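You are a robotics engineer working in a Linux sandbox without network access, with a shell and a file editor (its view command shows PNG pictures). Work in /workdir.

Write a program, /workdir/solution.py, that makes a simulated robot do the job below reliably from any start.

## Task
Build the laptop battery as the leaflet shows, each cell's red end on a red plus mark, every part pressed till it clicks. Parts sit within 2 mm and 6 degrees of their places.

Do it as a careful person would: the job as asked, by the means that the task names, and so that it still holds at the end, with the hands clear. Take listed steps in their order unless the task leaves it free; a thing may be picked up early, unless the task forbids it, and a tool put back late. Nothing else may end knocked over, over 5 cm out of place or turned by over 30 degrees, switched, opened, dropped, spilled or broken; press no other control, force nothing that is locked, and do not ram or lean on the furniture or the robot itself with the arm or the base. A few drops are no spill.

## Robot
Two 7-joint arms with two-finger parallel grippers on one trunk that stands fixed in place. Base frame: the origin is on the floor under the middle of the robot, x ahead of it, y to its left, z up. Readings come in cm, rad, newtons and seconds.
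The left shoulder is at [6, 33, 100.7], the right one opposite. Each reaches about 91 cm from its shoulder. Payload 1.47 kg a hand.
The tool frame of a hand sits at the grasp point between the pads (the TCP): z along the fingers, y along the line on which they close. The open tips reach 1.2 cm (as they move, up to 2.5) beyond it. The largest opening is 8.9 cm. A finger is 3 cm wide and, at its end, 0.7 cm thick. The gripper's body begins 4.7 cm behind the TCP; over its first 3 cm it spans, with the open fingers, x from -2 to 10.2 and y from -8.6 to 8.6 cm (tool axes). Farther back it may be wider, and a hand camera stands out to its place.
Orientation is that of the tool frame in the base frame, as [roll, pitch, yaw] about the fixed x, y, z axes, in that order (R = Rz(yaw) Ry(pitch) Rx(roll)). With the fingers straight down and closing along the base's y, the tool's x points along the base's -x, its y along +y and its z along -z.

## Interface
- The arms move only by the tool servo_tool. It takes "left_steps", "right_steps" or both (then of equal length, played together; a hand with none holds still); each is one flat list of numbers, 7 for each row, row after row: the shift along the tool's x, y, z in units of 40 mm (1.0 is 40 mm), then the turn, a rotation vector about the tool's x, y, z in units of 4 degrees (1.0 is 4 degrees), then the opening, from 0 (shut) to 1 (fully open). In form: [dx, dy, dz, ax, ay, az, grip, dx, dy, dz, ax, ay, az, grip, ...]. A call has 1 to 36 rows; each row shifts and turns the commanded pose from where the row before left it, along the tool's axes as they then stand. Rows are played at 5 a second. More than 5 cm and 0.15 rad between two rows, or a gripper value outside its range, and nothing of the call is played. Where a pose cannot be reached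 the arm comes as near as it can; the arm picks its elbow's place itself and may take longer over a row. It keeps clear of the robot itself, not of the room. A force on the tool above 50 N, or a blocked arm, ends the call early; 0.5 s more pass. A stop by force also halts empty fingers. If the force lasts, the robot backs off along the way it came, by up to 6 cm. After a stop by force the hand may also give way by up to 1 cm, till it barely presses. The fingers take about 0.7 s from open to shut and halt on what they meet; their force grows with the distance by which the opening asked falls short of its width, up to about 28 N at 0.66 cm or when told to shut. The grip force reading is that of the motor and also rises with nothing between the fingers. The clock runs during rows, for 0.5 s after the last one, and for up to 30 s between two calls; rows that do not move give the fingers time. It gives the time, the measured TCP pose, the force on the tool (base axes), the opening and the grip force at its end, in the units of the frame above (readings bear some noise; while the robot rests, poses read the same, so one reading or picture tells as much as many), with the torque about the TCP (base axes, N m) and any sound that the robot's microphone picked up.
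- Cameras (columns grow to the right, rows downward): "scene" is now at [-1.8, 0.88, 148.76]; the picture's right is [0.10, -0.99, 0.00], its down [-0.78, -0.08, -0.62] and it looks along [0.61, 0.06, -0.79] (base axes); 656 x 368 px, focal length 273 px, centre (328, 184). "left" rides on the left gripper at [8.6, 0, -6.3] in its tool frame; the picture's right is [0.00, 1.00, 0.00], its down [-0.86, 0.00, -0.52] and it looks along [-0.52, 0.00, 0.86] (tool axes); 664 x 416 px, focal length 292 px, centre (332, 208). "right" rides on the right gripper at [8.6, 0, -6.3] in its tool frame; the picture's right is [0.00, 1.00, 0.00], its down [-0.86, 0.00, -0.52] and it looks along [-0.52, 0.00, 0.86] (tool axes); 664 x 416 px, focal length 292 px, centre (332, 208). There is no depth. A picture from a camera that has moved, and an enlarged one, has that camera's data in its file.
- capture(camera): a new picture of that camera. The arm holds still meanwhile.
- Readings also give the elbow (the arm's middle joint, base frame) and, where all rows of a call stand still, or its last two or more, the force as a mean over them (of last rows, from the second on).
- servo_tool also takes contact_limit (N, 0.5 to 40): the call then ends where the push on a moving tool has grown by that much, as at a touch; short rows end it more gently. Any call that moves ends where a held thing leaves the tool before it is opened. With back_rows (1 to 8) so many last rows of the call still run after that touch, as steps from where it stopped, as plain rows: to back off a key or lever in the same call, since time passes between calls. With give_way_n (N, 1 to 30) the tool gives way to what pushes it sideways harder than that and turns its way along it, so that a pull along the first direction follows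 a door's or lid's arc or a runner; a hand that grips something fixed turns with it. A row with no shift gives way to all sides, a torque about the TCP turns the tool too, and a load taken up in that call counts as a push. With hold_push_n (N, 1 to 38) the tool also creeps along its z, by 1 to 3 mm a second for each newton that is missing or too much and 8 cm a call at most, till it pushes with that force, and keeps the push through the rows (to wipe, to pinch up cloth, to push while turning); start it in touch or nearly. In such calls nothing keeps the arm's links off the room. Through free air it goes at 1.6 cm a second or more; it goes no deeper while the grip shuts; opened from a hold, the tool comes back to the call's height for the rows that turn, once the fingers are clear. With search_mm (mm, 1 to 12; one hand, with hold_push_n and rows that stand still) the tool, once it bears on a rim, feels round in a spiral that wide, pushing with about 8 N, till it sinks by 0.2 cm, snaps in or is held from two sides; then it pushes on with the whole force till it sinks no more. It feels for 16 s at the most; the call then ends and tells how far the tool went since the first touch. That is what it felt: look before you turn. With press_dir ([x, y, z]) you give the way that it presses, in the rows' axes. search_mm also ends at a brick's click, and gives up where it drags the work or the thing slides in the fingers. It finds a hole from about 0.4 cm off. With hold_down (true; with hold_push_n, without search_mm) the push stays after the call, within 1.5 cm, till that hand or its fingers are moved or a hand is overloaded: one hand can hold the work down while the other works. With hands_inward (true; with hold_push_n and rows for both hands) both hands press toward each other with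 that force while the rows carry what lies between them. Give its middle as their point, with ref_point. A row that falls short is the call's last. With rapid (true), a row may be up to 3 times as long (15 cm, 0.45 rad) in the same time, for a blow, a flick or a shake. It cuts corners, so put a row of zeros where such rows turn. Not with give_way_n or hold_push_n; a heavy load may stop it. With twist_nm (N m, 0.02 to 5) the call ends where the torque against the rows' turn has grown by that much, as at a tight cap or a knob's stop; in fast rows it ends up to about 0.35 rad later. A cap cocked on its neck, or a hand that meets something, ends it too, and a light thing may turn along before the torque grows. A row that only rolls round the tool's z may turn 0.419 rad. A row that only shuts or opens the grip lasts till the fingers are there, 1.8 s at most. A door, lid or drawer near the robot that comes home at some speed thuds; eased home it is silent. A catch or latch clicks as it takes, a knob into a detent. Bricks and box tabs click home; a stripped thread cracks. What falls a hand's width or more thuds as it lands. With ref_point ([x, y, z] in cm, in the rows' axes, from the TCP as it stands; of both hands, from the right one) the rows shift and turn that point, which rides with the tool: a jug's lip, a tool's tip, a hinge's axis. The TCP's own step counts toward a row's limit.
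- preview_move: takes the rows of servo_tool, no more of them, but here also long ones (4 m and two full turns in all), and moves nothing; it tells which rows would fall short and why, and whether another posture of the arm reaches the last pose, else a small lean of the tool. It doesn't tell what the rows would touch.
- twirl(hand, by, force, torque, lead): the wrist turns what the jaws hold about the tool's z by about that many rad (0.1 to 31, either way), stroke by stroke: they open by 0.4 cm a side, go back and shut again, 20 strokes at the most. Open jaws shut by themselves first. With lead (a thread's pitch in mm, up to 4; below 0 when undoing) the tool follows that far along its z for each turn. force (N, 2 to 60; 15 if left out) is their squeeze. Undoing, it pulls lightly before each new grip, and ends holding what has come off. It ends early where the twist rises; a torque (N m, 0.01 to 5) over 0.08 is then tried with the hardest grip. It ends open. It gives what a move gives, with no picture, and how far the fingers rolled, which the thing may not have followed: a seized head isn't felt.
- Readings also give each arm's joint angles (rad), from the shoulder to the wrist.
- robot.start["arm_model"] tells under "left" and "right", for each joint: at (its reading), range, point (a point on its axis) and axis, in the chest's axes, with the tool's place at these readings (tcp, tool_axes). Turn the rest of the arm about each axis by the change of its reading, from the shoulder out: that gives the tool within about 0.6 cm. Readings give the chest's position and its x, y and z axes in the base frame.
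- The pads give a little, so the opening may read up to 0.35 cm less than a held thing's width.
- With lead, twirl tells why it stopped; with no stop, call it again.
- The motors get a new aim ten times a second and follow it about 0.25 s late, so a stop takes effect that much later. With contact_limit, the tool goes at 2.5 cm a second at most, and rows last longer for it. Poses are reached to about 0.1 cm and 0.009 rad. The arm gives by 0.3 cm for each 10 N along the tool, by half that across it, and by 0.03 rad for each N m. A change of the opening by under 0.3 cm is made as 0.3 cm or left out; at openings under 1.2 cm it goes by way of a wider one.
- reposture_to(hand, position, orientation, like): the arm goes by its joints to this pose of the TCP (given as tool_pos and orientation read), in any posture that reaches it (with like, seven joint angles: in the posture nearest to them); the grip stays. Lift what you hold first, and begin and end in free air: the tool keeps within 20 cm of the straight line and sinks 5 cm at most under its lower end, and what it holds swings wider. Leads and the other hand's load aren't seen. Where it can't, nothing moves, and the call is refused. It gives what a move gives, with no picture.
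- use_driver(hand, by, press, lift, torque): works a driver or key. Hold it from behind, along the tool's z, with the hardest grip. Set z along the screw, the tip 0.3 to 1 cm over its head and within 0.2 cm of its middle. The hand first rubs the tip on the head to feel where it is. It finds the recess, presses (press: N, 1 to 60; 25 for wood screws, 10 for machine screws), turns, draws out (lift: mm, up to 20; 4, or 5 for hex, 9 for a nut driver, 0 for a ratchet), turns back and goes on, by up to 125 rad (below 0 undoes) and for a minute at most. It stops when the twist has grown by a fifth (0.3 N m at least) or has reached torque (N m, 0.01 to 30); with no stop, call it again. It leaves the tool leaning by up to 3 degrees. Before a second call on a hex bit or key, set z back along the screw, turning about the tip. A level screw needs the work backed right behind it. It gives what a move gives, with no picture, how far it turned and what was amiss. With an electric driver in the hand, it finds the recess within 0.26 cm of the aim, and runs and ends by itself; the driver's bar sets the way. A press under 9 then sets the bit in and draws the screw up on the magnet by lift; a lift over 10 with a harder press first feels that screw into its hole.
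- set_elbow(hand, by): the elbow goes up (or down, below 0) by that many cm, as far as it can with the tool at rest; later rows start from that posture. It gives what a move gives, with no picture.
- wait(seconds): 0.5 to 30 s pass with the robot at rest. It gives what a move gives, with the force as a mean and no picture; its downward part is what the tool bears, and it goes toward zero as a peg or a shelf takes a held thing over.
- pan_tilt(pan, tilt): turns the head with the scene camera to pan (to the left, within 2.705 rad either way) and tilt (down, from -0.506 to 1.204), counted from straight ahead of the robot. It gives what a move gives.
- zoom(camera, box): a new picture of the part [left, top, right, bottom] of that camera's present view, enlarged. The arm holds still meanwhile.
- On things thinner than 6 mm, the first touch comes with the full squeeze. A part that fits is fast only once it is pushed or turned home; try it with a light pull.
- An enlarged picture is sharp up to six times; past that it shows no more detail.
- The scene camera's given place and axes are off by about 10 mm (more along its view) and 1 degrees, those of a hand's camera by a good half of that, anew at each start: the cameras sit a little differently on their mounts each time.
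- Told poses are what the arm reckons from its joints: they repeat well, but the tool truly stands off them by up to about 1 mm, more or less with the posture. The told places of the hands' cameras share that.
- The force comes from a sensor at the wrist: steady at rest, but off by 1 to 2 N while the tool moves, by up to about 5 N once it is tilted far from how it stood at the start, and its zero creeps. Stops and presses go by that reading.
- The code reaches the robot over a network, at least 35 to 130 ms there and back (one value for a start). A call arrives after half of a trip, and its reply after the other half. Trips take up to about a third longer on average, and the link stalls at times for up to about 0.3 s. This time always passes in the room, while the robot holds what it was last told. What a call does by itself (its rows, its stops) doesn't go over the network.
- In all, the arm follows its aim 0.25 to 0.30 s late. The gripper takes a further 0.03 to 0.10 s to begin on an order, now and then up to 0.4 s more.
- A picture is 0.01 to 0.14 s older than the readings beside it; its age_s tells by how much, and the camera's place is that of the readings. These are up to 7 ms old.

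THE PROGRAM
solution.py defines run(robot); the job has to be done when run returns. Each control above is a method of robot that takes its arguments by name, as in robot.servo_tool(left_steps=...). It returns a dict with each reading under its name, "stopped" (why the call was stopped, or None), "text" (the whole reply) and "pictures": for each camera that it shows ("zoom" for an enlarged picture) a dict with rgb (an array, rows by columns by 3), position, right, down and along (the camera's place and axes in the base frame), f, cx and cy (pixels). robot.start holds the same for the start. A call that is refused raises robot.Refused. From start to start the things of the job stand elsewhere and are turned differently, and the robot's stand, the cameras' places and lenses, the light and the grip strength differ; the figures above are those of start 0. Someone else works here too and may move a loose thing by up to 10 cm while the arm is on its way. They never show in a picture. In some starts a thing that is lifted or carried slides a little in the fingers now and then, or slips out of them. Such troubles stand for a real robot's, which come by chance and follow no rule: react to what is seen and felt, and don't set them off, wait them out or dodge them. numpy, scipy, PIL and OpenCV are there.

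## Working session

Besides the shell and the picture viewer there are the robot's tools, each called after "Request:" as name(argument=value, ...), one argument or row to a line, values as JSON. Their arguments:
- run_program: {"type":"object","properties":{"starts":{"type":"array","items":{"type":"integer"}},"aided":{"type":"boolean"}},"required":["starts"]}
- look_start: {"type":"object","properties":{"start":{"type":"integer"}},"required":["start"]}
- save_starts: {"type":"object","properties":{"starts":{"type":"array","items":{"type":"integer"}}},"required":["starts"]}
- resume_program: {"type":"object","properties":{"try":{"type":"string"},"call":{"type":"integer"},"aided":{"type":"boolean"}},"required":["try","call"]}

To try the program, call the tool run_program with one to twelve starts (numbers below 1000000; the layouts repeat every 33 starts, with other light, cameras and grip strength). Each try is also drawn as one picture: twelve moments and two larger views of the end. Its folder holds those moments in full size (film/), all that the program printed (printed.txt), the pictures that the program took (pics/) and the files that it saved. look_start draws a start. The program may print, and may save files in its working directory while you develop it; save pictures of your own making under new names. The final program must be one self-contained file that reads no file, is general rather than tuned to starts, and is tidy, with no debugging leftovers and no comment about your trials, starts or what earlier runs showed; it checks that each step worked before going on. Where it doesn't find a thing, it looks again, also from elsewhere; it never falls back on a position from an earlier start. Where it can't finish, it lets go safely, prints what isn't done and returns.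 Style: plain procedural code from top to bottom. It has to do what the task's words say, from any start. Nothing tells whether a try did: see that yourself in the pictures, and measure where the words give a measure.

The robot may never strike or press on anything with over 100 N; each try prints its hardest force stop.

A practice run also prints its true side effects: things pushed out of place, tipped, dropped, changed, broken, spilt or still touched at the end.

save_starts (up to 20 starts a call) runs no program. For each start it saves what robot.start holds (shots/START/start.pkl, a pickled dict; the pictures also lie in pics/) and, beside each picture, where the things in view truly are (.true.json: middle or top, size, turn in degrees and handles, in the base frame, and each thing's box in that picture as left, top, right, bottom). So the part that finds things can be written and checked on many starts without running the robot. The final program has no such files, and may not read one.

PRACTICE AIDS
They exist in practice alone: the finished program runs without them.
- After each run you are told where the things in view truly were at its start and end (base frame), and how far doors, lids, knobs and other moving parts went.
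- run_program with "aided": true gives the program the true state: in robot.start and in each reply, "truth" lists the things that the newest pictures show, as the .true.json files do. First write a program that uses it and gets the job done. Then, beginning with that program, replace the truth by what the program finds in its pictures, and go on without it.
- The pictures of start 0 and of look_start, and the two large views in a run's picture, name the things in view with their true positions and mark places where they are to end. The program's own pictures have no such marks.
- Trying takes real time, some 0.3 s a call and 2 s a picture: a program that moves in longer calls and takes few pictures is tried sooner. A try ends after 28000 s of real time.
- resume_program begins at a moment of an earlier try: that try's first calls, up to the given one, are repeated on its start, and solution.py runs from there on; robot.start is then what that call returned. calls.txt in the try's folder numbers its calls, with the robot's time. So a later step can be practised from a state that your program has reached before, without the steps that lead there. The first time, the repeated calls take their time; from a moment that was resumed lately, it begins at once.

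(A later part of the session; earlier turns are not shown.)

```bash
cd /workdir; cat src/j_act.py src/z_dev.py; cat dev/ds.py dev/show.py
```

```text
# ---------------------------------------------------------------- handling a part

def slack_in(frame, slack):
    """The slack, given along and about the axes that the frame is stated in, in the frame's own axes."""
    return (np.reshape(slack, (2, 3)) @ frame[:3, :3] ** 2).ravel()


def holding(hand, kind, width):
    """Whether the fingers stand as wide as the part; a board may have turned on edge between them."""
    return (0.5 if kind == "board" else width - 0.45) < now[hand + "_opening"] < width + 0.45


def ease_off(robot, hand):
    sunk = read_tool(hand)[2, 3] - aim[hand][2, 3]
    if sunk > 0.12:
        servo(robot, hand, raised(aim[hand], sunk))


def let_go(robot, hand, opening, rise):
    set_jaws(robot, hand, min(opening, FULL_OPENING))
    servo(robot, hand, backed_off(aim[hand], rise), step=0.8)


def pick(robot, hand, part, tool, opening, width, level):
    """Takes the part and lifts its underside to the level; tells whether it is in the hand."""
    kind = part["kind"]
    take_over(robot, hand)
    set_jaws(robot, hand, opening)
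    if not travel(robot, hand, backed_off(tool, APPROACH)):
        world["missed"].append(tool)
        return False
    view = picture_of(robot, hand, kind, part["pose"], 1.5)
    frame, share = fit_part(kind, part["pose"], [view], slack_in(part["pose"], (1, 1, 0.03, 0.7, 0.7, 15)))
    if share < 0.45 or np.linalg.norm(frame[:3, 3] - part["pose"][:3, 3]) > 0.6:
        return False
    tool = frame @ inverse(part["pose"]) @ tool
    servo(robot, hand, backed_off(tool, APPROACH - 1))
    servo(robot, hand, tool, step=0.3, contact_limit=5)
    if np.linalg.norm(read_tool(hand)[:3, 3] - tool[:3, 3]) < 0.3:
        set_jaws(robot, hand, 0.0)
    if jaws[hand] > 0 or not holding(hand, kind, width):
        world["missed"].append(tool)
        let_go(robot, hand, opening, APPROACH)
        return False
    world["loose"] = [other for other in world["loose"] if other is not part]
    clicks.clear()
    servo(robot, hand, raised(aim[hand], max(level - bottom(kind, frame), 2.0)), step=0.6)
    return True


def fit_held(kind, view, held, width):
    """The held part's pose in the view, and how well it fits.  One view tells little about
    distance, so a slide in the fingers is believed only on clear evidence."""
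    slack = slack_in(held, (0.4, 0.15, 0.25, 5.0 if kind == "lid" else 0.7, 3.0, 1.5))
    pad = pose((0, 0, tip_reach(width) - 0.3))
    fits = []
    for x, z, pitch in grid((0, -0.6, 0.6), (0, 0.4), (0, -12, 12)):
        slid = pad @ pose((x, 0, z)) @ turned("y", pitch) @ inverse(pad) @ held
        frame, share = fit_part(kind, view["tool"] @ slid, [view], slack, swell=0.05)
        fits.append((share - 0.13 * np.hypot(x, z) - 0.012 * abs(pitch), frame, share))
    return max(fits, key=lambda fit: fit[0])[1:]


def measure_held(robot, hand, kind, held, width):
    """The part's pose relative to the commanded tool as a picture shows it, or None if it is gone."""
    if not holding(hand, kind, width):
        return None
    view = picture_of(robot, hand, kind, aim[hand] @ held, 1.2)
    frame, share = fit_held(kind, view, held, width)
    commanded = pose(aim[hand][:3, 3], view["tool"][:3, :3])
    return inverse(commanded) @ frame if share > 0.35 and holding(hand, kind, width) else None


def set_down(robot, hand, kind, held, width):
    """Lays the held part on a free spot, or where the hand is if no such spot can be reached."""
    cargo = cargo_points(kind, held)
    for tool in itertools.islice(resting_places(hand, kind, held, width), 12):
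        if travel(robot, hand, raised(tool, HOVER + 0.5), cargo) or not holding(hand, kind, width):
            break
    if holding(hand, kind, width):
        height = bottom(kind, aim[hand] @ held) - world["bench"][2, 3]
        feel(robot, hand, raised(aim[hand], -height - 1.2))
        world["laid"].append(read_tool(hand) @ held)
        world["loose"].append({"kind": kind, "pose": world["laid"][-1]})
    let_go(robot, hand, now[hand + "_opening"] + 0.8, APPROACH)


def force_on(hand):
    return np.array(now[hand + "_contact_force"])


def press(robot, hand, at_rest, newtons, lowest):
    """Pushes down from a touch, yielding sideways, until a click, that force or that height."""
    for _ in range(30):
        push = force_on(hand) - at_rest
        if clicks or push[2] > newtons or read_tool(hand)[2, 3] < lowest:
            return
        servo(robot, hand, pose((*np.clip(0.012 * push[:2], -0.06, 0.06), -0.12)) @ aim[hand])


def over_seat(hand, goal):
    return read_tool(hand)[2, 3] - goal[2, 3]


def press_home(robot, kind, seat):
    """Presses on the part with shut fingers, unless it lies too high to be in its seat.
    Tells whether it was pressed."""
    top = RIDGE_MIDDLE[2] + RIDGE_HALF[2] if kind == "lid" else HALF[kind][2]
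    for lean, hand in itertools.product((0, 12, -12), hands_in_turn()):
        tips = tray[hand] @ pose(seat) @ pose((0, 0, top + 0.7 * abs(np.sin(np.radians(lean)))))
        goals = [tips @ tool_turn(yaw, roll=lean) @ pose((0, 0, -tip_reach(0))) for yaw in (0, 180)]
        for goal in sorted(goals, key=lambda goal: -goal[:3, 0] @ aim[hand][:3, 0]):
            if not within_reach(hand, goal):
                continue
            take_over(robot, hand)
            set_jaws(robot, hand, 0.0)
            if go_over(robot, hand, raised(goal, 2.5)):
                at_rest = force_on(hand)
                high = feel(robot, hand, raised(goal, PROUD[kind] + 0.4), step=0.2)
                low = not high and feel(robot, hand, raised(goal, -0.5), step=0.06)
                low = low and over_seat(hand, goal) < PROUD[kind] + 0.28
                if low:
                    press(robot, hand, at_rest, HARDEST_PRESS, goal[2, 3] - 1.0)
                servo(robot, hand, raised(goal, HOVER), step=0.8)
                return low
    return False


def go_over(robot, hand, goal, cargo=np.zeros((0, 3))):
    """Makes a small correction in a straight line and a long move by the joints."""
    if np.linalg.norm(goal[:3, 3] - aim[hand][:3, 3]) < 2.5 and np.linalg.norm(goal[:3, :3] - aim[hand][:3, :3]) < 0.4:
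        return servo(robot, hand, goal)
    return travel(robot, hand, goal, cargo)


def lower_into(robot, hand, kind, goal, width):
    """Lowers the held part into its seat and lets go; tells whether it went in.
    Where it comes to rest on a rim, it is eased down, or else tried a little to each side."""
    at_rest = force_on(hand)
    along, across = tray[hand][:3, :2].T
    # The block goes down a little ahead of its stop rib and is then slid back to it.
    ahead, axes = (0.25 * along, [across]) if kind == "block" else (0 * along, [across, along])
    for offset in [0 * along] + [side * by * axis for by in (0.09, 0.18, 0.27) for axis in axes for side in (1, -1)]:
        spot = pose(ahead + offset) @ goal
        servo(robot, hand, raised(spot, PROUD[kind] + 1.5))
        touched = feel(robot, hand, raised(spot, -0.5))
        if not touched or not holding(hand, kind, width) or over_seat(hand, goal) > 1.6:
            break
        if over_seat(hand, goal) > PROUD[kind] + 0.25:
            press(robot, hand, at_rest, 9, goal[2, 3] + PROUD[kind] + 0.1)
        if over_seat(hand, goal) < PROUD[kind] + 0.3:
            ease_off(robot, hand)
            if kind == "block":
                feel(robot, hand, pose((0, 0, 0.15) - ahead) @ aim[hand], step=0.06)
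                # Opened between the contact plates, the fingers would wedge there and lift the tray.
                servo(robot, hand, raised(aim[hand], 0.2))
            let_go(robot, hand, width + 0.6, HOVER)
            return True
        servo(robot, hand, raised(spot, over_seat(hand, goal) + 0.4))
    servo(robot, hand, raised(goal, HOVER))
    return False


def insert(robot, hand, kind, seat, held, width):
    """Brings the held part into its seat.  Gives "in", "lost", or "set down" where it has
    to be taken again."""
    target = tray[hand] @ pose(seat)
    measured = False
    for _ in range(7):
        goals = [goal for goal in seating_poses(kind, target, held, 0.3) if within_reach(hand, goal)]
        goals.sort(key=lambda goal: -goal[:3, 0] @ aim[hand][:3, 0])
        goal = next((goal for goal in goals if go_over(robot, hand, raised(goal, HOVER), cargo_points(kind, held))), None)
        if goal is None or not holding(hand, kind, width):
            break
        if measured and lower_into(robot, hand, kind, goal, width):
            return "in"
        if not measured:
            seen = measure_held(robot, hand, kind, held, width)
            if seen is None:
                break
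            held = seen
        measured = not measured
    if not holding(hand, kind, width):
        return "lost"
    set_down(robot, hand, kind, held, width)
    return "set down"


# ---------------------------------------------------------------- the steps of the leaflet

def lies_in(kind, frame, target, proud):
    """Whether the part lies level in its seat, no higher over it than proud."""
    local = inverse(target) @ frame
    turn = angle(local[:3, 0], (1, 0, 0))
    turn = min(turn, 180 - turn) if kind == "foot" else turn
    upright = kind == "cell" or angle(local[:3, 2], (0, 0, 1)) < 8
    return np.linalg.norm(local[:2, 3]) < 0.35 and abs(local[2, 3]) < proud + 0.35 and turn < 6 and upright


def sits_in_seat(robot, kind, seat):
    """Looks from two or more sides whether the part sits in its seat."""
    for hand in hands_in_turn():
        target = tray[hand] @ pose(seat)
        along, views = heading(target[:3, 0]), []
        take_over(robot, hand)
        set_jaws(robot, hand, FULL_OPENING)
        for sides, pitch in (((90, -90), CAMERA_PITCH), ((-90, 90), 5), ((0, 180), 5), ((180, 0), 5)):
            if look_from(robot, hand, target[:3, 3], 22, along + np.array(sides), pitch):
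                views.append(picture_of(robot, hand, kind, target, 2.5))
            if len(views) > 1:
                frame, share = fit_part(kind, target, views, (1, 1, 1, 0.1 if kind == "cell" else 3, 3, 10), 0.4)
                if share > 0.4 and lies_in(kind, frame, target, 0.1):
                    return True
    return False


def choose_part(kind, seat, spurned):
    """The loose part of this kind to take next, and the hand to look at it with."""
    place = apply(world["bench"], seat)

    def effort(choice):
        part, hand = choice
        middle = part["pose"][:3, 3]
        local = apply(inverse(world["bench"]), middle)
        on_tray = np.all(np.abs(local[:2]) < np.array(HALF["tray"][:2]) + 0.5)
        off_board = local[2] < 0.3
        far = max(span(hand, middle), span(hand, place)) > 71
        tries = sum(np.linalg.norm(middle - spot) < 2 for spot in spurned)
        return span(hand, middle) + 0.1 * span(hand, place) + 10 * far + 30 * (off_board + tries) - 50 * on_tray

    return min(((part, hand) for part in world["loose"] if part["kind"] == kind for hand in HANDS),
               key=effort, default=(None, None))


def install(robot, kind, seat):
    """Puts one part of this kind into the seat; tells whether it clicked home there."""
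    spurned, surveys, pressed = [], 0, False
    clicks.clear()
    world["laid"].clear()
    for _ in range(18):
        part, hand = choose_part(kind, seat, spurned)
        found = part and examine(robot, hand, part)
        if not found:
            spurned += [part["pose"][:3, 3]] if part else []
            survey(robot, wide=surveys % 2 == 1)
            surveys += 1
            continue
        placed = lies_in(kind, found["pose"], tray[hand] @ pose(seat), PROUD[kind])
        if placed and (clicks or not pressed):
            world["loose"] = [other for other in world["loose"] if other is not found]
            outcome = "in"
        else:
            if placed and kind == "foot":
                # A foot that lies in its seat and does not click lies on its back.
                found["pose"] = found["pose"] @ turned("x", 180)
            plan = plan_grasp(found, seat)
            if plan is None:
                spurned.append(found["pose"][:3, 3])
                continue
            hand, tool, opening, width, held = plan
            if not pick(robot, hand, found, tool, opening, width, bottom(kind, world["bench"] @ pose(seat)) + HOVER):
                continue
            outcome, pressed = insert(robot, hand, kind, seat, held, width), False
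        if outcome == "in":
            world["seated"].append({"kind": kind, "pose": world["bench"] @ pose(seat)})
            pressed = bool(clicks) or press_home(robot, kind, seat)
            if clicks and sits_in_seat(robot, kind, seat):
                return True
            world["loose"].append(world["seated"].pop())
        elif outcome == "lost":
            survey(robot)
    return False


def stand_clear(robot):
    """Lays down whatever a hand still holds and draws both arms back."""
    for hand in HANDS:
        try:
            if jaws[hand] == 0 and now[hand + "_opening"] > 0.5:
                servo(robot, hand, raised(aim[hand], -20), step=0.5, contact_limit=3.5)
                let_go(robot, hand, now[hand + "_opening"] + 0.6, APPROACH)
            park(robot, hand)
        except (RuntimeError, robot.Refused) as trouble:
            print("Stopped:", trouble)


def run(robot):
    steps = [(kind, seat) for kind in SEATS for seat in SEATS[kind]]
    try:
        prepare(robot)
        survey(robot)
        while steps and install(robot, *steps[0]):
            steps.pop(0)
    except (RuntimeError, robot.Refused) as trouble:
        print("Stopped:", trouble)
    stand_clear(robot)
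    print("Not done: " + ", ".join(kind for kind, _ in steps) if steps else "The battery is built.")


import pickle, time, traceback
_run = run
def run(robot):
    G = globals(); views = []; R2 = lambda v, n=2: np.round(np.asarray(v, float), n).tolist()
    t0 = time.time()
    if robot.start['clock'] < 1: G['RESUME'] = None
    def say(*a): print('[%4.0f]' % now.get('clock', 0), *a)
    def wrap(name, after):
        f = G[name]
        def w(*a, **k):
            r = f(*a, **k); after(r, *a, **k); return r
        G[name] = w
    def tr(kind, frame):
        c = apply(frame, (0, 0, .45 * (kind == 'lid')))
        T = [t for t in now.get('truth') or [] if t['name'].split()[-1] == kind and 'work' not in t['name']]
        if not T: return ''
        t = min(T, key=lambda t: np.linalg.norm(t['centre'] - c))
        return 'ERR %s yaw %.0f tilt %s/%.0f' % (R2(c - t['centre']), (heading(frame[:3, 0]) - t['yaw'] + 90) % 180 - 90, t['tilt'], angle(frame[:3, 2], (0, 0, 1)))
    last = {'fit': (np.eye(4), 0)}
    def ph(v, robot, hand, points=None):
        if 'bench' in world:
            v['n'] = len(views)
            views.append({**v, 'rgb': cv2.imencode('.png', np.round(v['rgb'] * white[hand]).astype(np.uint8))[1], 'free': None, 'opening': now[hand + '_opening'], 'truth': now.get('truth'), 'by': traceback.extract_stack()[-3].name + '/' + traceback.extract_stack()[-4].name, 'clock': now['clock'], 'aim': aim[hand]})
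    wrap('photograph', ph)
    def fp(r, kind, guess, vs, slack, reach=0.6, swell=0):
        last['fit'] = r; last.setdefault('all', []).append(r[1])
        if 'n' in vs[-1] and r[1] > views[vs[-1]['n']].get('share', -1): views[vs[-1]['n']].update(kind=kind, guess=guess, fit=r[0], share=r[1])
    wrap('fit_part', fp)
    wrap('prepare', lambda r, robot: say('prepared', {h: R2(tray[h][:3, 3]) for h in HANDS}))
    wrap('survey', lambda r, robot, wide=False: say('SURVEY', wide, ''.join(p['kind'][:2] + ' ' for p in world['loose'])))
    wrap('examine', lambda r, robot, hand, part: say('examine', hand, part['kind'], R2((r or part)['pose'][:3, 3], 1), 'v%d' % len(views), 'FAILED' if r is None else tr(r['kind'], r['pose']), 'sh %.2f' % last['fit'][1]))
    wrap('plan_grasp', lambda r, part, seat: say(' plan', 'NO PLAN' if r is None else '%s w%.1f gap%.1f lean%.0f roll%.0f tip%s' % (r[0], r[3], (r[2] - r[3]) / 2, angle(-r[1][:3, 2], (0, 0, 1)), np.degrees(np.arcsin(r[1][2, 1])), R2(apply(inverse(r[4]), (0, 0, tip_reach(r[3])))))))
    wrap('pick', lambda r, robot, hand, part, *a: say(' pick', 'ok' if r else 'FAILED', 'sh %.2f' % last['fit'][1], 'shift', R2(last['fit'][0][:3, 3] - part['pose'][:3, 3]), 'open', now[hand + '_opening'], now.get('stopped')))
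    def mh(r, robot, hand, kind, held, width):
        if r is None: return say(' held NONE', now[hand + '_opening'], 'v%d' % (len(views) - 1), R2(last['all'][-9:]))
        d = inverse(held) @ r; views[-1].update(held=held, width=width)
        say(' held v%d' % (len(views) - 1), R2(d[:3, 3]), R2(Rotation.from_matrix(d[:3, :3]).as_rotvec(degrees=True), 1), 'sh %.2f/%.2f' % (last['all'][-18], max(last['all'][-18:])), tr(kind, pose(aim[hand][:3, 3], views[-1]['tool'][:3, :3]) @ r), 'off', R2(views[-1]['tool'][:3, 3] - aim[hand][:3, 3]))
    wrap('measure_held', mh)
    def fe(r, robot, hand, goal, step=0):
        if 'bench' in world and (r or step == 0): say('  feel', r, 'over seat', R2(read_tool(hand)[:3, 3] - goal[:3, 3] - (0, 0, .5)), R2(force_on(hand), 1))
    wrap('feel', fe)
    forces = []
    wrap('force_on', lambda r, hand: forces.append(r))
    wrap('press', lambda r, robot, hand, rest, n, low: say('  press' if n > 20 else '  EASE to %.2f' % (read_tool(hand)[2, 3] - low), 'clicked' if clicks else 'SILENT' if n > 20 else '', [R2(f - rest, 0) for f in forces[-3:]]))
    wrap('insert', lambda r, robot, hand, kind, seat, *a: say(' insert', r.upper() if r != 'in' else r))
    def si(r, robot, kind, seat):
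        hand = world['hand']
        d = inverse(tray[hand] @ pose(seat)) @ last['fit'][0]
        say(' check v%d' % (len(views) - 1), r, R2(d[:3, 3]), R2(Rotation.from_matrix(d[:3, :3]).as_rotvec(degrees=True), 1), 'sh %.2f' % last['fit'][1], tr(kind, last['fit'][0]))
    wrap('sits_in_seat', si)
    def tk(r, reply):
        if reply.get('stopped') and 'as much as was asked' not in reply['stopped'] and 'sank and bears' not in reply['stopped']: say('   STOPPED', reply['stopped'][:150])
        if reply.get('heard') and reply['heard'] != 'snap': say('   HEARD', reply['heard'])
    wrap('take_readings', tk)
    calls = [RESUME[2] if RESUME else 0]
    spent = {}
    class Counted:
        def __getattr__(self, name):
            f = getattr(robot, name)
            if name == 'start' and RESUME:
                import glob, json
                return {'pictures': {h: {**json.load(open(min(glob.glob('/workdir/runs/%s*/pics/000_%s.json' % (RESUME[0], h)), key=len))), 'rgb': np.zeros((416, 664, 3))} for h in HANDS}}
            if name in ('start', 'Refused'): return f
            def c(*a, **k):
                calls[0] += 1; t = time.time()
                try: return f(*a, **k)
                finally: spent[name] = spent.get(name, np.zeros(2)) + (1, time.time() - t)
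            return c
    inst = G['install']; state = ('tray', 'lens', 'mount', 'white', 'arms', 'world', 'aim', 'jaws')
    def install(robot, kind, seat):
        n = len(world['seated'])
        if n >= STOP: return False
        if RESUME and any(np.allclose(apply(world['bench'], seat), p['pose'][:3, 3]) for p in world['seated']): return True
        pickle.dump({k: G[k] for k in state}, open('snap%d.pkl' % n, 'wb'))
        say('== step', n, kind, 'call', calls[0])
        return inst(robot, kind, seat)
    G['install'] = install
    ins = G['insert']; count = [0]
    def insert(*a):
        count[0] += 1
        if count[0] > len(world['seated']) + SPARE: raise RuntimeError('too many inserts')
        return ins(*a)
    G['insert'] = insert
    rng = np.random.default_rng(int(abs(robot.start['left_tool_pos'][0] * 1000)) + SEED)
    go = G['go_over']; drops = []
    def go_over(robot, hand, goal, cargo=np.zeros((0, 3))):
        if len(cargo) and np.linalg.norm(goal[:3, 3] - aim[hand][:3, 3]) > 3 and rng.random() < DROP and drops.count(len(world['seated'])) < 1:
            drops.append(len(world['seated']))
            part = rng.choice([0.0, 0.5, 0.7, 0.85, 0.93, 1.0])
            js = np.array(now[hand + '_joint angles']); je = posture(hand, goal)
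            mid = forward(hand, js + part * (je - js))[0]
            ok = part == 0 or travel(robot, hand, mid, cargo)
            w = now[hand + '_opening']
            set_jaws(robot, hand, w + 0.8); servo(robot, hand, raised(aim[hand], 3)); set_jaws(robot, hand, 0.0)
            say('   TESTDROP', part, ok, R2(apply(inverse(world['bench']), apply(mid, (0, 0, 2.5))), 1))
            return False
        return go(robot, hand, goal, cargo)
    G['go_over'] = go_over
    if RESUME:
        import glob
        d = pickle.load(open(min(glob.glob('/workdir/runs/%s*/snap%d.pkl' % RESUME[:2]), key=len), 'rb'))
        for k in state: G[k].update(d[k])
        world.setdefault('laid', [])
        count[0] = len(world['seated'])
        take_readings(robot.start)
        for h in HANDS:
            if np.linalg.norm(aim[h] - read_tool(h)) > 0.5: aim[h], jaws[h] = read_tool(h), now[h + '_opening']
        def first(robot, wide=False): G['survey'] = sv
        G['prepare'], sv, G['survey'] = lambda robot: None, G['survey'], first
    try:
        _run(Counted())
    finally:
        print('real %.0f s, cpu %.0f' % (time.time() - t0, time.process_time()), {k: R2(v, 0) for k, v in spent.items()})
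        pickle.dump(dict(views=views, tray=tray, lens=lens, mount=mount, white=white, arms=arms, world=world), open('log.pkl', 'wb'))
import pickle, numpy as np, glob, sys, cv2
sys.path.insert(0,'/workdir/dev')
def build(*names):
    g={}
    src=''.join(open('/workdir/src/%s.py'%n).read() for n in names)
    exec(compile(src,'sol','exec'),g)
    return g
def load(run,g):
    d=pickle.load(open('/workdir/runs/%s/log.pkl'%run,'rb'))
    for k in ('tray','lens','mount','white','arms'):
        g[k].clear(); g[k].update(d[k])
    for v in d['log']:
        v['raw']=v['rgb']; v['rgb']=v['rgb'].astype(np.float32)/d['white'][v['hand']]
    return d
def u8(img,gain=190,gamma=1.0):
    return np.clip((np.maximum(img,0)**gamma)*gain,0,255).astype(np.uint8)
def save(name,img):
    cv2.imwrite('/workdir/pics/'+name,img[...,::-1])
RUNS=['009_start5']+['010_start%d'%s for s in (0,2,6,7,8,13,17)]
def draw(g,v,kind,P,col=(255,0,255),im=None):
    if im is None: im=u8(v['rgb']).copy()
    for c,p in g['SURFACES'][kind]:
        px=g['project'](v,g['apply'](P,p))-0.5
        cv2.polylines(im,[np.round(cv2.convexHull(px.astype(np.float32))*16).astype(np.int32)],True,col,1,cv2.LINE_AA,4)
    return im
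def pairs(d):
    L=d['log']
    for a,b in zip(L,L[1:]):
        if isinstance(a['tag'],tuple) and a['tag'][0]=='top' and isinstance(b['tag'],tuple) and b['tag'][0]=='pre':
            t=a['tag'][1]; yield t['name'].split()[-1],t,a,b
ALL=('a_head','b_arm','c_cam','d_travel','e_cal','f_see','g_map','h_look','i_plan','j_act')
def loadrun(run,g):
    f=sorted(glob.glob('/workdir/runs/%s*/log.pkl'%run),key=len)[0]
    d=pickle.load(open(f,'rb'))
    for k in ('tray','lens','mount','white','arms','world'):
        g[k].clear(); g[k].update(d[k])
    return d
def view(d,g,n):
    v=dict(d['views'][n]); v['rgb']=cv2.imdecode(v['rgb'],1).astype(np.float32)/d['white'][v['hand']]
    v['free']=g['finger_mask'](v,v['opening']); return v
def sheet(ims,cols,name='m.png',scale=1):
    ims=[cv2.resize(i,(int(664*scale),int(416*scale)),interpolation=cv2.INTER_AREA) for i in ims]
    while len(ims)%cols: ims.append(ims[0]*0)
    save(name,np.vstack([np.hstack(ims[i:i+cols]) for i in range(0,len(ims),cols)]))
import sys; sys.path.insert(0,'/workdir/dev')
from ds import *
g=build(*ALL); d=loadrun(sys.argv[1],g); ims=[]
for n in map(int,sys.argv[4:]):
    v=view(d,g,n); im=u8(v['rgb'],200,0.8).copy()
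    if 'fit' in v: draw(g,v,v['kind'],v['fit'],im=im)
    cv2.putText(im,'%d %s %s %.2f'%(n,v['by'],v.get('kind',''),v.get('share',0)),(4,20),0,0.65,(255,0,0),2)
    ims.append(im)
sheet(ims,int(sys.argv[2]),scale=float(sys.argv[3]))
```

```bash
cd /workdir; ls runs | tail -20; for s in 43 44; do echo "=== $s"; cat runs/029_start$s/printed.txt | cut -c1-190 | awk '/== step 2/{p=1} p' | head -120; done
```

```text
024_start37
024_start38
024_start39
024_start40
025_start39
026_start34
027_start34
028_start35
029_start41
029_start42
029_start43
029_start44
029_start45
029_start46
029_start47
029_start48
029_start49
029_start50
029_start51
029_start52
=== 43
[ 295] == step 2 cell call 206
[ 308] examine left cell [54.5, 28.3, 75.6] v30 ERR [-0.02, -0.11, -0.11] yaw -0 tilt 9/0 sh 0.86
[ 308]  plan left w1.8 gap0.6 lean0 roll0 tip[0.0, -0.0, -0.35]
[ 314]  pick FAILED sh 0.00 shift [0.0, 0.0, 0.0] open 2.96 None
[ 319] examine left cell [54.5, 28.3, 75.6] v32 FAILED sh 0.86
[ 342] SURVEY False ce ce ce fo li ce ce ce fo 
[ 356] examine left cell [49.5, 32.2, 75.7] v39 ERR [0.02, -0.1, -0.04] yaw 0 tilt 13/0 sh 0.87
[ 356]  plan left w1.8 gap0.6 lean0 roll0 tip[0.0, 0.0, -0.35]
[ 370]  pick ok sh 0.85 shift [0.05, -0.02, 0.0] open 1.83 None
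[ 378]    TESTDROP 1.0 True [-6.7, 2.0, 3.9]
[ 378]  insert LOST
[ 399] SURVEY False ce ce fo li ce ce ce ce fo 
[ 413] examine left cell [63.7, 13.8, 76.6] v47 ERR [0.07, -0.13, -0.05] yaw -0 tilt 7/0 sh 0.66
[ 423]   feel True over seat [0.08, -0.04, 0.5] [-0.2, -0.5, 1.2]
[ 429]   press clicked [[-0.0, 0.0, 6.0], [0.0, 0.0, 5.0], [-0.0, 0.0, 6.0]]
[ 441]  check v48 True [0.06, 0.01, 0.14] [0.0, 0.2, 0.1] sh 0.68 ERR [0.02, -0.2, 0.12] yaw 0 tilt 2/0
[ 441] == step 3 cell call 307
[ 454] examine left cell [48.2, 5.8, 75.6] v52 ERR [0.06, -0.07, -0.07] yaw 0 tilt 9/0 sh 0.85
[ 454]  plan left w1.8 gap0.6 lean0 roll0 tip[-0.0, -0.0, -0.35]
[ 468]  pick ok sh 0.86 shift [0.02, -0.03, 0.0] open 1.79 None
[ 473]  held v53 [-0.03, 0.12, 0.09] [-0.0, 0.3, 0.1] sh 0.69/0.69 ERR [0.02, -0.21, -0.13] yaw 0 tilt 10/0 off [0.12, -0.11, -0.01]
[ 478]   feel True over seat [0.11, -0.04, 0.57] [0.3, -0.8, 0.6]
[ 481]  insert in
[ 488]   feel True over seat [0.04, 0.0, 0.57] [-0.2, -0.7, 1.2]
[ 495]   press clicked [[-0.0, 1.0, 6.0], [-0.0, 0.0, 6.0], [-0.0, 0.0, 6.0]]
[ 508]  check v55 True [0.03, 0.0, 0.11] [0.0, 0.3, 0.2] sh 0.70 ERR [0.0, -0.17, 0.09] yaw 0 tilt 12/0
[ 508] == step 4 cell call 354
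[ 521] examine right cell [66.9, -22.3, 75.7] v59 ERR [0.07, 0.08, -0.02] yaw -0 tilt 9/0 sh 0.86
[ 521]  plan right w1.8 gap0.6 lean0 roll0 tip[0.0, -0.0, -0.35]
[ 534]  pick ok sh 0.86 shift [-0.01, 0.0, 0.0] open 1.79 None
[ 550]    TESTDROP 0.93 True [8.5, 2.6, 3.9]
[ 550]  insert LOST
[ 570] SURVEY False ce fo li ce ce ce fo 
[ 583] examine left cell [68.1, 37.1, 75.6] v67 ERR [-0.02, -0.08, -0.14] yaw -0 tilt 9/0 sh 0.80
[ 583]  plan left w1.8 gap0.6 lean0 roll0 tip[-0.0, -0.0, -0.35]
[ 596]  pick ok sh 0.85 shift [0.02, -0.05, 0.01] open 1.79 None
[ 607]  held v68 [0.12, 0.07, 0.04] [-0.0, 0.3, 0.1] sh 0.67/0.69 ERR [-0.03, -0.16, -0.18] yaw -0 tilt 5/0 off [0.07, -0.13, -0.03]
[ 610]   feel True over seat [-0.07, -0.01, 2.38] [-0.6, -0.9, 0.5]
[ 613]  held v69 [0.04, 0.06, 0.0] [-0.0, 0.0, -0.1] sh 0.67/0.67 ERR [0.06, -0.18, -0.12] yaw -0 tilt 6/0 off [0.12, -0.13, -0.08]
[ 616]   feel True over seat [0.01, -0.01, 2.38] [-0.8, -0.9, 0.7]
[ 619]  held v70 [-0.05, -0.03, -0.02] [-0.0, -0.3, -0.0] sh 0.67/0.67 ERR [0.07, -0.2, -0.05] yaw -0 tilt 6/0 off [0.08, -0.08, -0.09]
[ 622]   feel True over seat [0.01, -0.07, 2.35] [-0.9, -0.7, 0.9]
[ 625]  held v71 [-0.02, 0.01, 0.28] [-0.0, -0.0, 0.1] sh 0.68/0.70 ERR [0.01, -0.12, -0.14] yaw -0 tilt 6/0 off [0.1, -0.08, 0.2]
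[ 648]   feel True over seat [0.01, -0.04, 0.89] [-0.6, -0.7, 0.7]
[ 651]  insert SET DOWN
[ 664] examine right cell [53.8, -2.0, 75.7] v75 ERR [0.01, 0.12, 0.04] yaw 0 tilt 9/0 sh 0.85
[ 664]  plan right w1.8 gap0.6 lean0 roll0 tip[0.0, 0.0, -0.35]
[ 678]  pick ok sh 0.86 shift [-0.02, 0.05, -0.0] open 1.79 None
[ 695]  held v76 [-0.15, 0.05, 0.02] [-0.0, -0.1, 0.1] sh 0.67/0.68 ERR [0.01, 0.0, 0.02] yaw -0 tilt 9/0 off [0.04, 0.08, -0.03]
[ 698]   feel True over seat [-0.16, 0.41, 2.46] [0.1, -1.0, 0.1]
[ 701]  held v77 [0.04, 0.02, -0.03] [-0.0, 0.1, 0.1] sh 0.67/0.68 ERR [0.06, 0.01, -0.03] yaw 0 tilt 9/0 off [0.06, 0.03, -0.04]
[ 704]   feel True over seat [0.05, 0.03, 2.5] [0.0, -1.2, 0.4]
[ 707]  held v78 [0.04, 0.0, -0.06] [0.0, 0.0, -0.1] sh 0.67/0.67 ERR [0.06, 0.01, -0.06] yaw -0 tilt 9/0 off [0.05, -0.02, -0.09]
[ 710]   feel True over seat [-0.04, 0.03, 2.41] [0.1, -1.3, -0.2]
[ 713]  held v79 [0.0, -0.0, 0.03] [0.0, 0.2, -0.0] sh 0.67/0.67 ERR [0.05, 0.05, 0.03] yaw -0 tilt 9/0 off [0.05, -0.04, -0.04]
[ 736]   feel True over seat [0.01, -0.02, 0.67] [0.7, -0.9, -0.9]
[ 739]  insert SET DOWN
[ 755] examine left cell [47.6, 6.8, 75.6] v83 ERR [0.03, -0.15, -0.06] yaw -0 tilt 9/0 sh 0.85
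[ 755]  plan left w1.8 gap0.6 lean0 roll0 tip[-0.0, -0.0, -0.35]
[ 772]  pick ok sh 0.87 shift [-0.02, 0.03, 0.0] open 1.79 None
[ 789]  held v84 [0.17, 0.06, -0.01] [0.0, 0.4, 0.1] sh 0.68/0.70 ERR [0.05, -0.11, -0.13] yaw 0 tilt 9/1 off [0.05, -0.09, -0.04]
[ 793]   feel True over seat [-0.05, -0.07, 2.37] [-0.1, -0.9, 0.6]
[ 795]  held v85 [-0.03, 0.06, 0.02] [0.0, -0.0, 0.0] sh 0.67/0.68 ERR [-0.03, -0.11, -0.1] yaw 0 tilt 10/0 off [0.12, -0.05, -0.05]
[ 799]   feel True over seat [0.09, -0.0, 2.49] [-0.5, -0.9, 1.1]
[ 801]  held v86 [-0.03, -0.07, -0.05] [-0.0, 0.5, -0.4] sh 0.67/0.68 ERR [0.02, -0.12, -0.07] yaw -0 tilt 9/0 off [0.02, -0.01, -0.13]
[ 805]   feel True over seat [-0.01, 0.03, 2.47] [-0.3, -1.2, 0.2]
[ 807]  held v87 [0.04, -0.01, 0.01] [0.0, -0.3, 0.2] sh 0.68/0.68 ERR [-0.0, -0.18, -0.11] yaw -0 tilt 10/0 off [0.03, -0.09, -0.05]
[ 824]   feel True over seat [0.07, 0.02, 0.59] [-0.3, -1.2, 0.3]
[ 827]  insert SET DOWN
[ 839] examine right cell [49.6, -0.4, 75.7] v91 ERR [0.02, 0.04, -0.01] yaw -0 tilt 9/0 sh 0.86
[ 839]  plan right w1.8 gap0.6 lean0 roll0 tip[-0.0, -0.0, -0.35]
[ 852]  pick ok sh 0.87 shift [-0.01, 0.01, -0.0] open 1.79 None
[ 862]  held v92 [-0.1, 0.07, 0.04] [0.0, 0.5, 0.2] sh 0.67/0.68 ERR [0.03, 0.07, -0.06] yaw 0 tilt 8/1 off [0.07, 0.12, -0.02]
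[ 866]   feel True over seat [0.04, 0.14, 2.56] [0.1, -1.0, -0.1]
[ 868]  held v93 [0.2, -0.03, -0.04] [0.0, 0.3, -0.1] sh 0.58/0.58 ERR [0.11, 0.05, -0.04] yaw -0 tilt 8/0 off [0.02, -0.08, -0.08]
[ 872]   feel True over seat [-0.01, -0.09, 2.19] [0.4, -1.5, -0.1]
[ 874]  held v94 [0.0, -0.08, 0.19] [0.0, 0.0, 0.1] sh 0.69/0.69 ERR [0.07, 0.05, -0.0] yaw -0 tilt 8/0 off [-0.05, -0.07, 0.11]
[ 878]   feel True over seat [-0.02, -0.05, 2.37] [0.7, -1.3, -0.8]
[ 880]  held v95 [0.03, 0.04, -0.03] [0.0, -0.2, 0.2] sh 0.68/0.68 ERR [-0.01, 0.01, 0.07] yaw 0 tilt 8/1 off [-0.0, -0.04, -0.03]
[ 904]   feel True over seat [-0.03, 0.01, 0.78] [0.5, -1.6, -0.7]
[ 907]  insert SET DOWN
[ 922] examine left cell [47.5, 11.4, 75.7] v99 ERR [0.05, -0.05, -0.05] yaw -0 tilt 9/0 sh 0.78
[ 922]  plan left w1.8 gap0.6 lean0 roll0 tip[0.0, -0.0, -0.35]
[ 940]  pick ok sh 0.87 shift [-0.03, -0.0, 0.0] open 1.79 None
[ 957]  held v100 [0.16, 0.05, -0.03] [-0.0, -0.0, 0.1] sh 0.69/0.69 ERR [0.04, -0.19, -0.15] yaw -0 tilt 8/0 off [0.05, -0.1, -0.06]
[ 960]   feel True over seat [0.01, -0.03, 2.12] [-0.2, -1.5, 0.6]
[ 963]  held v101 [0.06, 0.0, 0.08] [0.0, -0.0, -0.1] sh 0.68/0.68 ERR [0.0, -0.19, -0.04] yaw -0 tilt 8/0 off [0.04, -0.15, 0.01]
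[ 966]   feel True over seat [0.0, -0.03, 2.2] [0.0, -1.2, 0.8]
[ 968]  held v102 [0.03, 0.01, 0.13] [-0.0, -0.2, 0.0] sh 0.68/0.68 ERR [0.0, -0.18, -0.09] yaw -0 tilt 8/0 off [0.05, -0.14, 0.08]
[ 972]   feel True over seat [-0.04, -0.02, 2.33] [-0.7, -1.1, 0.8]
[ 974]  held v103 [0.04, 0.01, 0.24] [-0.0, -0.3, 0.0] sh 0.68/0.69 ERR [0.0, -0.28, 0.02] yaw -0 tilt 8/0 off [0.06, -0.12, 0.25]
[ 997]   feel True over seat [-0.0, -0.04, 1.05] [-0.5, -1.4, 0.0]
[1000]  insert SET DOWN
[1012] examine left cell [46.7, 2.2, 75.6] v107 ERR [-0.02, -0.1, -0.09] yaw -0 tilt 9/0 sh 0.85
[1012]  plan left w1.8 gap0.6 lean0 roll0 tip[0.0, -0.0, -0.35]
[1030]  pick ok sh 0.87 shift [-0.05, 0.02, 0.0] open 1.79 None
[1047]  held v108 [0.16, 0.08, 0.01] [0.0, 0.3, 0.1] sh 0.68/0.68 ERR [0.07, -0.1, -0.11] yaw -0 tilt 9/0 off [0.08, -0.08, -0.03]
[1050]   feel True over seat [-0.01, -0.02, 2.17] [-0.2, -1.4, 1.1]
[1053]  held v109 [0.11, 0.04, 0.12] [0.0, -0.2, -0.0] sh 0.69/0.69 ERR [0.03, -0.15, -0.1] yaw -0 tilt 9/0 off [0.11, -0.17, 0.07]
[1056]   feel True over seat [-0.0, -0.04, 2.29] [-0.2, -1.8, 1.1]
[1059]  held v110 [0.03, 0.03, 0.21] [-0.0, -0.2, -0.1] sh 0.68/0.68 ERR [0.02, -0.26, -0.01] yaw -0 tilt 9/0 off [0.13, -0.13, 0.19]
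[1075]   feel True over seat [-0.01, -0.01, 0.96] [-0.2, -1.4, 0.8]
[1078]  insert SET DOWN
[1089] examine right cell [50.4, -5.0, 75.7] v114 ERR [0.04, 0.07, -0.04] yaw 0 tilt 9/0 sh 0.85
[1089]  plan right w1.8 gap0.6 lean0 roll0 tip[0.0, -0.0, -0.35]
[1103]  pick ok sh 0.87 shift [0.0, 0.01, 0.0] open 1.79 None
[1113]  held v115 [-0.08, 0.06, 0.05] [0.0, 0.2, 0.1] sh 0.67/0.68 ERR [0.01, 0.03, -0.05] yaw -0 tilt 7/0 off [0.06, 0.04, -0.01]
[1116]   feel True over seat [0.05, 0.05, 2.21] [0.9, -1.2, -0.1]
[1119]  held v116 [-0.01, -0.05, 0.12] [0.0, 0.1, 0.0] sh 0.68/0.68 ERR [0.02, 0.07, -0.08] yaw 0 tilt 8/0 off [0.0, 0.05, 0.09]
[1122]   feel True over seat [0.01, 0.05, 2.32] [0.3, -0.8, -0.3]
[1125]  held v117 [0.04, -0.0, 0.2] [0.0, -0.1, 0.0] sh 0.68/0.68 ERR [0.06, 0.02, 0.01] yaw 0 tilt 8/0 off [0.01, 0.06, 0.23]
[1148]   feel True over seat [0.04, 0.04, 1.05] [0.7, -0.6, -1.1]
[1151]  insert SET DOWN
[1160] examine right cell [46.7, -3.4, 75.7] v121 ERR [0.05, 0.04, -0.03] yaw -0 tilt 9/0 sh 0.85
[1160]  plan right w1.8 gap0.6 lean0 roll0 tip[-0.0, -0.0, -0.35]
[1173]  pick ok sh 0.87 shift [0.0, -0.0, 0.0] open 1.79 None
[1190]  held v122 [-0.13, 0.06, 0.05] [-0.0, 0.1, 0.2] sh 0.67/0.68 ERR [0.01, 0.09, -0.05] yaw 0 tilt 10/0 off [0.06, 0.08, -0.02]
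[1194]   feel True over seat [0.08, 0.05, 2.23] [0.7, -1.2, 0.1]
[1196]  held v123 [0.02, -0.05, 0.16] [0.0, 0.1, 0.0] sh 0.67/0.68 ERR [0.02, 0.04, -0.04] yaw 0 tilt 10/0 off [0.01, 0.06, 0.14]
[1200]   feel True over seat [0.02, 0.04, 2.37] [0.2, -0.7, -0.4]
=== 44
[ 256] == step 2 cell call 191
[ 264] examine right cell [44.1, -31.9, 75.7] v23 ERR [-0.02, 0.02, 0.0] yaw -0 tilt 9/0 sh 0.84
[ 264]  plan right w1.8 gap0.6 lean0 roll0 tip[0.0, -0.0, -0.35]
[ 277]  pick ok sh 0.85 shift [-0.0, -0.06, -0.0] open 1.8 None
[ 287]  held v24 [0.0, 0.02, 0.02] [0.0, -0.2, 0.1] sh 0.75/0.77 ERR [-0.0, -0.01, -0.13] yaw 0 tilt 8/0 off [0.02, -0.03, 0.0]
[ 292]   feel True over seat [0.05, -0.0, 0.54] [0.3, 0.0, -0.1]
[ 295]  insert in
[ 302]   feel True over seat [0.07, -0.03, 0.56] [0.2, 0.0, 0.8]
[ 307]   press clicked [[-0.0, -1.0, 6.0], [0.0, -0.0, 5.0], [0.0, 0.0, 6.0]]
[ 319]  check v26 True [0.0, -0.01, 0.11] [0.0, 0.4, -0.2] sh 0.70 ERR [-0.02, -0.02, -0.04] yaw -0 tilt 7/0
[ 319] == step 3 cell call 240
[ 331] examine left cell [43.5, 13.7, 75.8] v30 ERR [-0.11, 0.07, 0.08] yaw 0 tilt 9/0 sh 0.82
[ 331]  plan left w1.8 gap0.6 lean0 roll0 tip[-0.0, -0.0, -0.35]
[ 344]  pick ok sh 0.87 shift [0.03, -0.01, 0.0] open 1.8 None
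[ 356]    TESTDROP 0.93 True [-1.5, 1.6, 4.3]
[ 356]  insert LOST
[ 376] SURVEY False ce ce fo li ce ce ce fo 
[ 390] examine right cell [57.8, -7.1, 76.6] v38 ERR [-0.07, -0.01, -0.08] yaw -1 tilt 16/13 sh 0.66
[ 390]  plan right w1.8 gap0.6 lean15 roll-7 tip[-0.9, 0.0, -0.29]
[ 402]  pick ok sh 0.68 shift [0.0, 0.05, 0.01] open 1.84 None
[ 406]  held v39 [-0.08, 0.01, 0.02] [0.0, -0.5, 0.0] sh 0.69/0.70 ERR [-0.02, -0.04, -0.03] yaw -0 tilt 1/1 off [0.01, 0.03, -0.0]
[ 412]   feel True over seat [0.03, 0.05, 0.61] [0.4, 0.4, -0.1]
[ 414]  insert in
[ 421]   feel True over seat [0.01, 0.06, 0.56] [-0.2, 0.4, 0.6]
[ 427]   press clicked [[-1.0, -0.0, 7.0], [-0.0, 0.0, 6.0], [-0.0, -1.0, 6.0]]
[ 438]  check v41 True [0.02, 0.01, 0.24] [0.0, 0.0, -0.2] sh 0.72 ERR [-0.01, -0.04, 0.09] yaw -0 tilt 4/0
[ 438] == step 4 cell call 327
[ 448] examine right cell [58.3, -26.4, 75.7] v45 ERR [-0.07, -0.04, -0.05] yaw -0 tilt 9/0 sh 0.82
[ 448]  plan right w1.8 gap0.6 lean0 roll0 tip[-0.0, -0.0, -0.35]
[ 461]  pick ok sh 0.85 shift [0.01, -0.01, -0.0] open 1.8 None
[ 469]    TESTDROP 0.93 True [7.7, 2.2, 3.9]
[ 469]  insert LOST
[ 490] SURVEY False ce fo li ce ce ce fo 
[ 505] examine right cell [58.6, -15.6, 76.7] v53 ERR [-0.05, -0.03, -0.01] yaw -1 tilt 30/12 sh 0.70
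[ 505]  plan right w1.8 gap0.6 lean13 roll7 tip[0.9, -0.0, -0.29]
[ 518]  pick ok sh 0.61 shift [0.02, -0.03, 0.02] open 1.84 None
[ 520]  held v54 [0.03, 0.07, -0.03] [-0.0, -0.8, -0.2] sh 0.70/0.72 ERR [-0.05, -0.05, 0.02] yaw -0 tilt 34/1 off [0.07, 0.01, -0.02]
[ 525]   feel True over seat [0.01, 0.02, 1.01] [-0.5, 0.6, 0.4]
[ 529]   EASE to 0.30  [[-2.0, -0.0, 6.0], [-1.0, -0.0, 8.0], [-3.0, -1.0, 11.0]]
[ 533]   feel True over seat [0.05, 0.02, 1.01] [-0.5, 0.6, 0.3]
[ 537]   EASE to 0.30  [[-2.0, -0.0, 6.0], [-1.0, -0.0, 8.0], [-3.0, -1.0, 11.0]]
[ 541]   feel True over seat [0.01, 0.05, 1.0] [-0.3, 0.4, 0.2]
[ 545]   EASE to 0.30  [[-0.0, -0.0, 6.0], [-1.0, -1.0, 8.0], [-3.0, -1.0, 11.0]]
[ 549]   feel True over seat [0.0, 0.08, 1.0] [-0.3, 0.5, 0.4]
[ 553]   EASE to 0.29  [[-2.0, -0.0, 7.0], [-1.0, -1.0, 8.0], [-2.0, -1.0, 11.0]]
[ 556]   feel True over seat [-0.01, 0.03, 1.27] [-0.4, -0.4, -0.4]
[ 562]   EASE to 0.31  [[-2.0, -1.0, 5.0], [-2.0, -1.0, 6.0], [-2.0, -1.0, 9.0]]
[ 566]   feel True over seat [0.02, 0.1, 0.99] [-0.3, 0.4, 0.4]
[ 570]   EASE to 0.28  [[-2.0, -1.0, 6.0], [-1.0, -1.0, 8.0], [-2.0, -1.0, 11.0]]
[ 574]   feel True over seat [0.0, 0.13, 1.0] [-0.2, 0.3, 0.1]
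[ 578]   EASE to 0.30  [[-2.0, -1.0, 6.0], [-3.0, -1.0, 8.0], [-3.0, -1.0, 11.0]]
[ 582]   feel True over seat [0.01, 0.2, 1.01] [-0.1, 0.6, 0.2]
[ 585]   EASE to 0.31  [[-1.0, 1.0, 4.0], [-2.0, 1.0, 6.0], [-2.0, 0.0, 9.0]]
[ 589]   feel True over seat [0.03, 0.15, 1.39] [-0.5, 0.4, 0.0]
[ 597]   EASE to -0.05  [[0.0, -2.0, 8.0], [0.0, -0.0, 8.0], [0.0, -0.0, 7.0]]
[ 600]  insert in
[ 606]   feel True over seat [-0.05, 0.1, 0.86] [-0.1, 0.4, 0.8]
[ 622] examine right cell [58.5, -13.6, 76.8] v58 ERR [-0.0, 1.32, 0.21] yaw -2 tilt 27/9 sh 0.54
[ 622]  plan right w1.8 gap0.6 lean9 roll0 tip[0.0, -0.0, -0.35]
[ 635]  pick ok sh 0.47 shift [0.02, -0.31, -0.04] open 1.8 None
[ 654]  held v59 [0.01, 0.03, -0.02] [-0.0, -0.5, 0.0] sh 0.39/0.39 ERR [0.02, -1.03, 0.03] yaw 0 tilt 25/1 off [0.03, 0.04, 0.01]
[ 657]   feel True over seat [0.02, 0.02, 1.88] [-0.5, 0.4, 0.3]
[ 660]  held v60 [0.05, -0.02, -0.08] [0.0, -0.2, 0.1] sh 0.40/0.40 ERR [-0.04, -1.07, -0.03] yaw 0 tilt 25/0 off [0.0, -0.01, -0.09]
[ 663]   feel True over seat [0.02, 0.03, 1.76] [-0.4, 0.4, 0.3]
[ 665]  held v61 [-0.02, -0.01, 0.0] [-0.0, 0.2, 0.0] sh 0.40/0.40 ERR [-0.03, -1.0, -0.05] yaw 0 tilt 25/0 off [-0.01, -0.02, -0.05]
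[ 669]   feel True over seat [0.02, 0.03, 1.78] [-0.8, 0.1, 0.7]
[ 671]  held v62 [-0.05, 0.0, 0.05] [-0.0, 0.1, -0.0] sh 0.39/0.39 ERR [-0.02, -0.98, -0.1] yaw 0 tilt 25/0 off [-0.0, 0.02, 0.0]
[ 694]   feel True over seat [-0.0, 0.05, 0.73] [-0.6, 0.5, 0.6]
[ 697]  insert SET DOWN
[ 707] examine right cell [42.5, -9.0, 75.7] v66 ERR [-0.05, 0.04, -0.02] yaw -0 tilt 27/0 sh 0.82
[ 707]  plan right w1.8 gap0.6 lean0 roll0 tip[-0.0, -0.0, -0.35]
[ 720]  pick ok sh 0.85 shift [-0.01, -0.02, -0.0] open 1.8 None
[ 725]  held v67 [-0.02, 0.03, 0.03] [0.0, 0.1, -0.0] sh 0.67/0.68 ERR [0.01, -0.0, -0.11] yaw -0 tilt 28/0 off [0.03, 0.01, -0.02]
[ 731]   feel True over seat [0.02, 0.05, 0.57] [-0.1, 0.8, -0.3]
[ 733]  insert in
[ 740]   feel True over seat [0.03, 0.01, 0.56] [-0.1, 0.6, 0.8]
[ 746]   press clicked [[-0.0, -0.0, 6.0], [0.0, -0.0, 5.0], [-0.0, -0.0, 6.0]]
[ 757]  check v69 True [0.0, -0.03, 0.16] [0.0, -0.3, -0.3] sh 0.74 ERR [-0.05, -0.02, 0.01] yaw -0 tilt 19/0
[ 757] == step 5 cell call 580
[ 770] examine left cell [56.8, 25.4, 75.8] v73 ERR [-0.19, 0.08, 0.09] yaw -0 tilt 9/0 sh 0.85
[ 770]  plan left w1.8 gap0.6 lean0 roll0 tip[0.0, -0.0, -0.35]
[ 784]  pick ok sh 0.85 shift [0.06, 0.01, 0.0] open 1.84 None
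[ 795]    TESTDROP 0.93 True [-8.9, -1.5, 4.0]
[ 795]  insert LOST
[ 817] SURVEY False ce fo li ce ce ce fo 
[ 830] examine right cell [54.7, -0.1, 76.7] v81 ERR [-0.07, -0.06, -0.04] yaw -0 tilt 21/13 sh 0.60
[ 830]  plan right w1.8 gap0.6 lean13 roll0 tip[-1.8, 0.0, -0.35]
[ 843]  pick ok sh 0.64 shift [0.1, 0.06, 0.02] open 1.84 None
[ 864]   feel True over seat [0.05, 0.06, 0.74] [-0.9, 0.5, 0.6]
[ 867]  insert SET DOWN
[ 871] examine right cell [56.5, -2.1, 76.7] v83 FAILED sh 0.16
[ 895] SURVEY False ce fo li ce ce fo 
[ 910] examine right cell [42.6, -7.9, 75.7] v90 ERR [-0.05, 0.01, -0.03] yaw -0 tilt 9/0 sh 0.84
[ 910]  plan right w1.8 gap0.6 lean0 roll0 tip[0.0, -0.0, -0.35]
[ 923]  pick ok sh 0.86 shift [-0.01, -0.0, -0.0] open 1.8 None
[ 939]  held v91 [0.04, 0.04, -0.02] [0.0, -0.1, 0.1] sh 0.76/0.76 ERR [0.02, 0.05, -0.07] yaw 0 tilt 9/0 off [0.04, -0.02, -0.02]
[ 944]   feel True over seat [0.03, 0.02, 0.54] [-0.2, 0.4, -1.2]
[ 947]  insert in
[ 954]   feel True over seat [0.03, -0.01, 0.57] [-0.5, -0.1, 0.3]
[ 959]   press clicked [[0.0, -1.0, 6.0], [0.0, 0.0, 6.0], [0.0, 0.0, 6.0]]
[ 971]  check v93 True [-0.01, -0.05, 0.18] [0.0, 0.6, 0.1] sh 0.71 ERR [-0.06, -0.01, 0.03] yaw 0 tilt 12/1
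[ 971] == step 6 cell call 722
[ 980] examine right cell [64.0, -34.1, 75.7] v97 ERR [-0.05, 0.03, -0.03] yaw -1 tilt 9/0 sh 0.80
[ 980]  plan right w1.8 gap0.6 lean0 roll0 tip[-0.0, -0.0, -0.35]
[ 993]  pick ok sh 0.86 shift [-0.01, -0.0, -0.0] open 1.8 None
[1002]    TESTDROP 1.0 True [0.0, -2.1, 3.9]
[1002]  insert LOST
[1024] SURVEY False fo li ce ce ce fo 
[1040] examine right cell [54.5, -8.4, 75.9] v105 FAILED sh 0.48
[1064] SURVEY False fo li ce li ce ce ce fo 
[1072] examine right cell [56.2, -5.3, 76.7] v110 FAILED sh 0.43
[1118] SURVEY True li ce fo ce fo 
[1133] examine right cell [54.8, -8.1, 75.9] v123 FAILED sh 0.48
[1156] SURVEY False fo li ce ce ce fo 
[1165] examine right cell [56.2, -5.3, 76.7] v128 FAILED sh 0.44
[1214] SURVEY True li ce fo ce fo 
[1232] examine right cell [54.6, -8.1, 75.9] v141 FAILED sh 0.47
[1257] SURVEY False fo li ce ce ce ce fo 
[1266] examine right cell [56.2, -9.2, 76.7] v146 FAILED sh 0.44
[1314] SURVEY True li ce fo ce fo 
```

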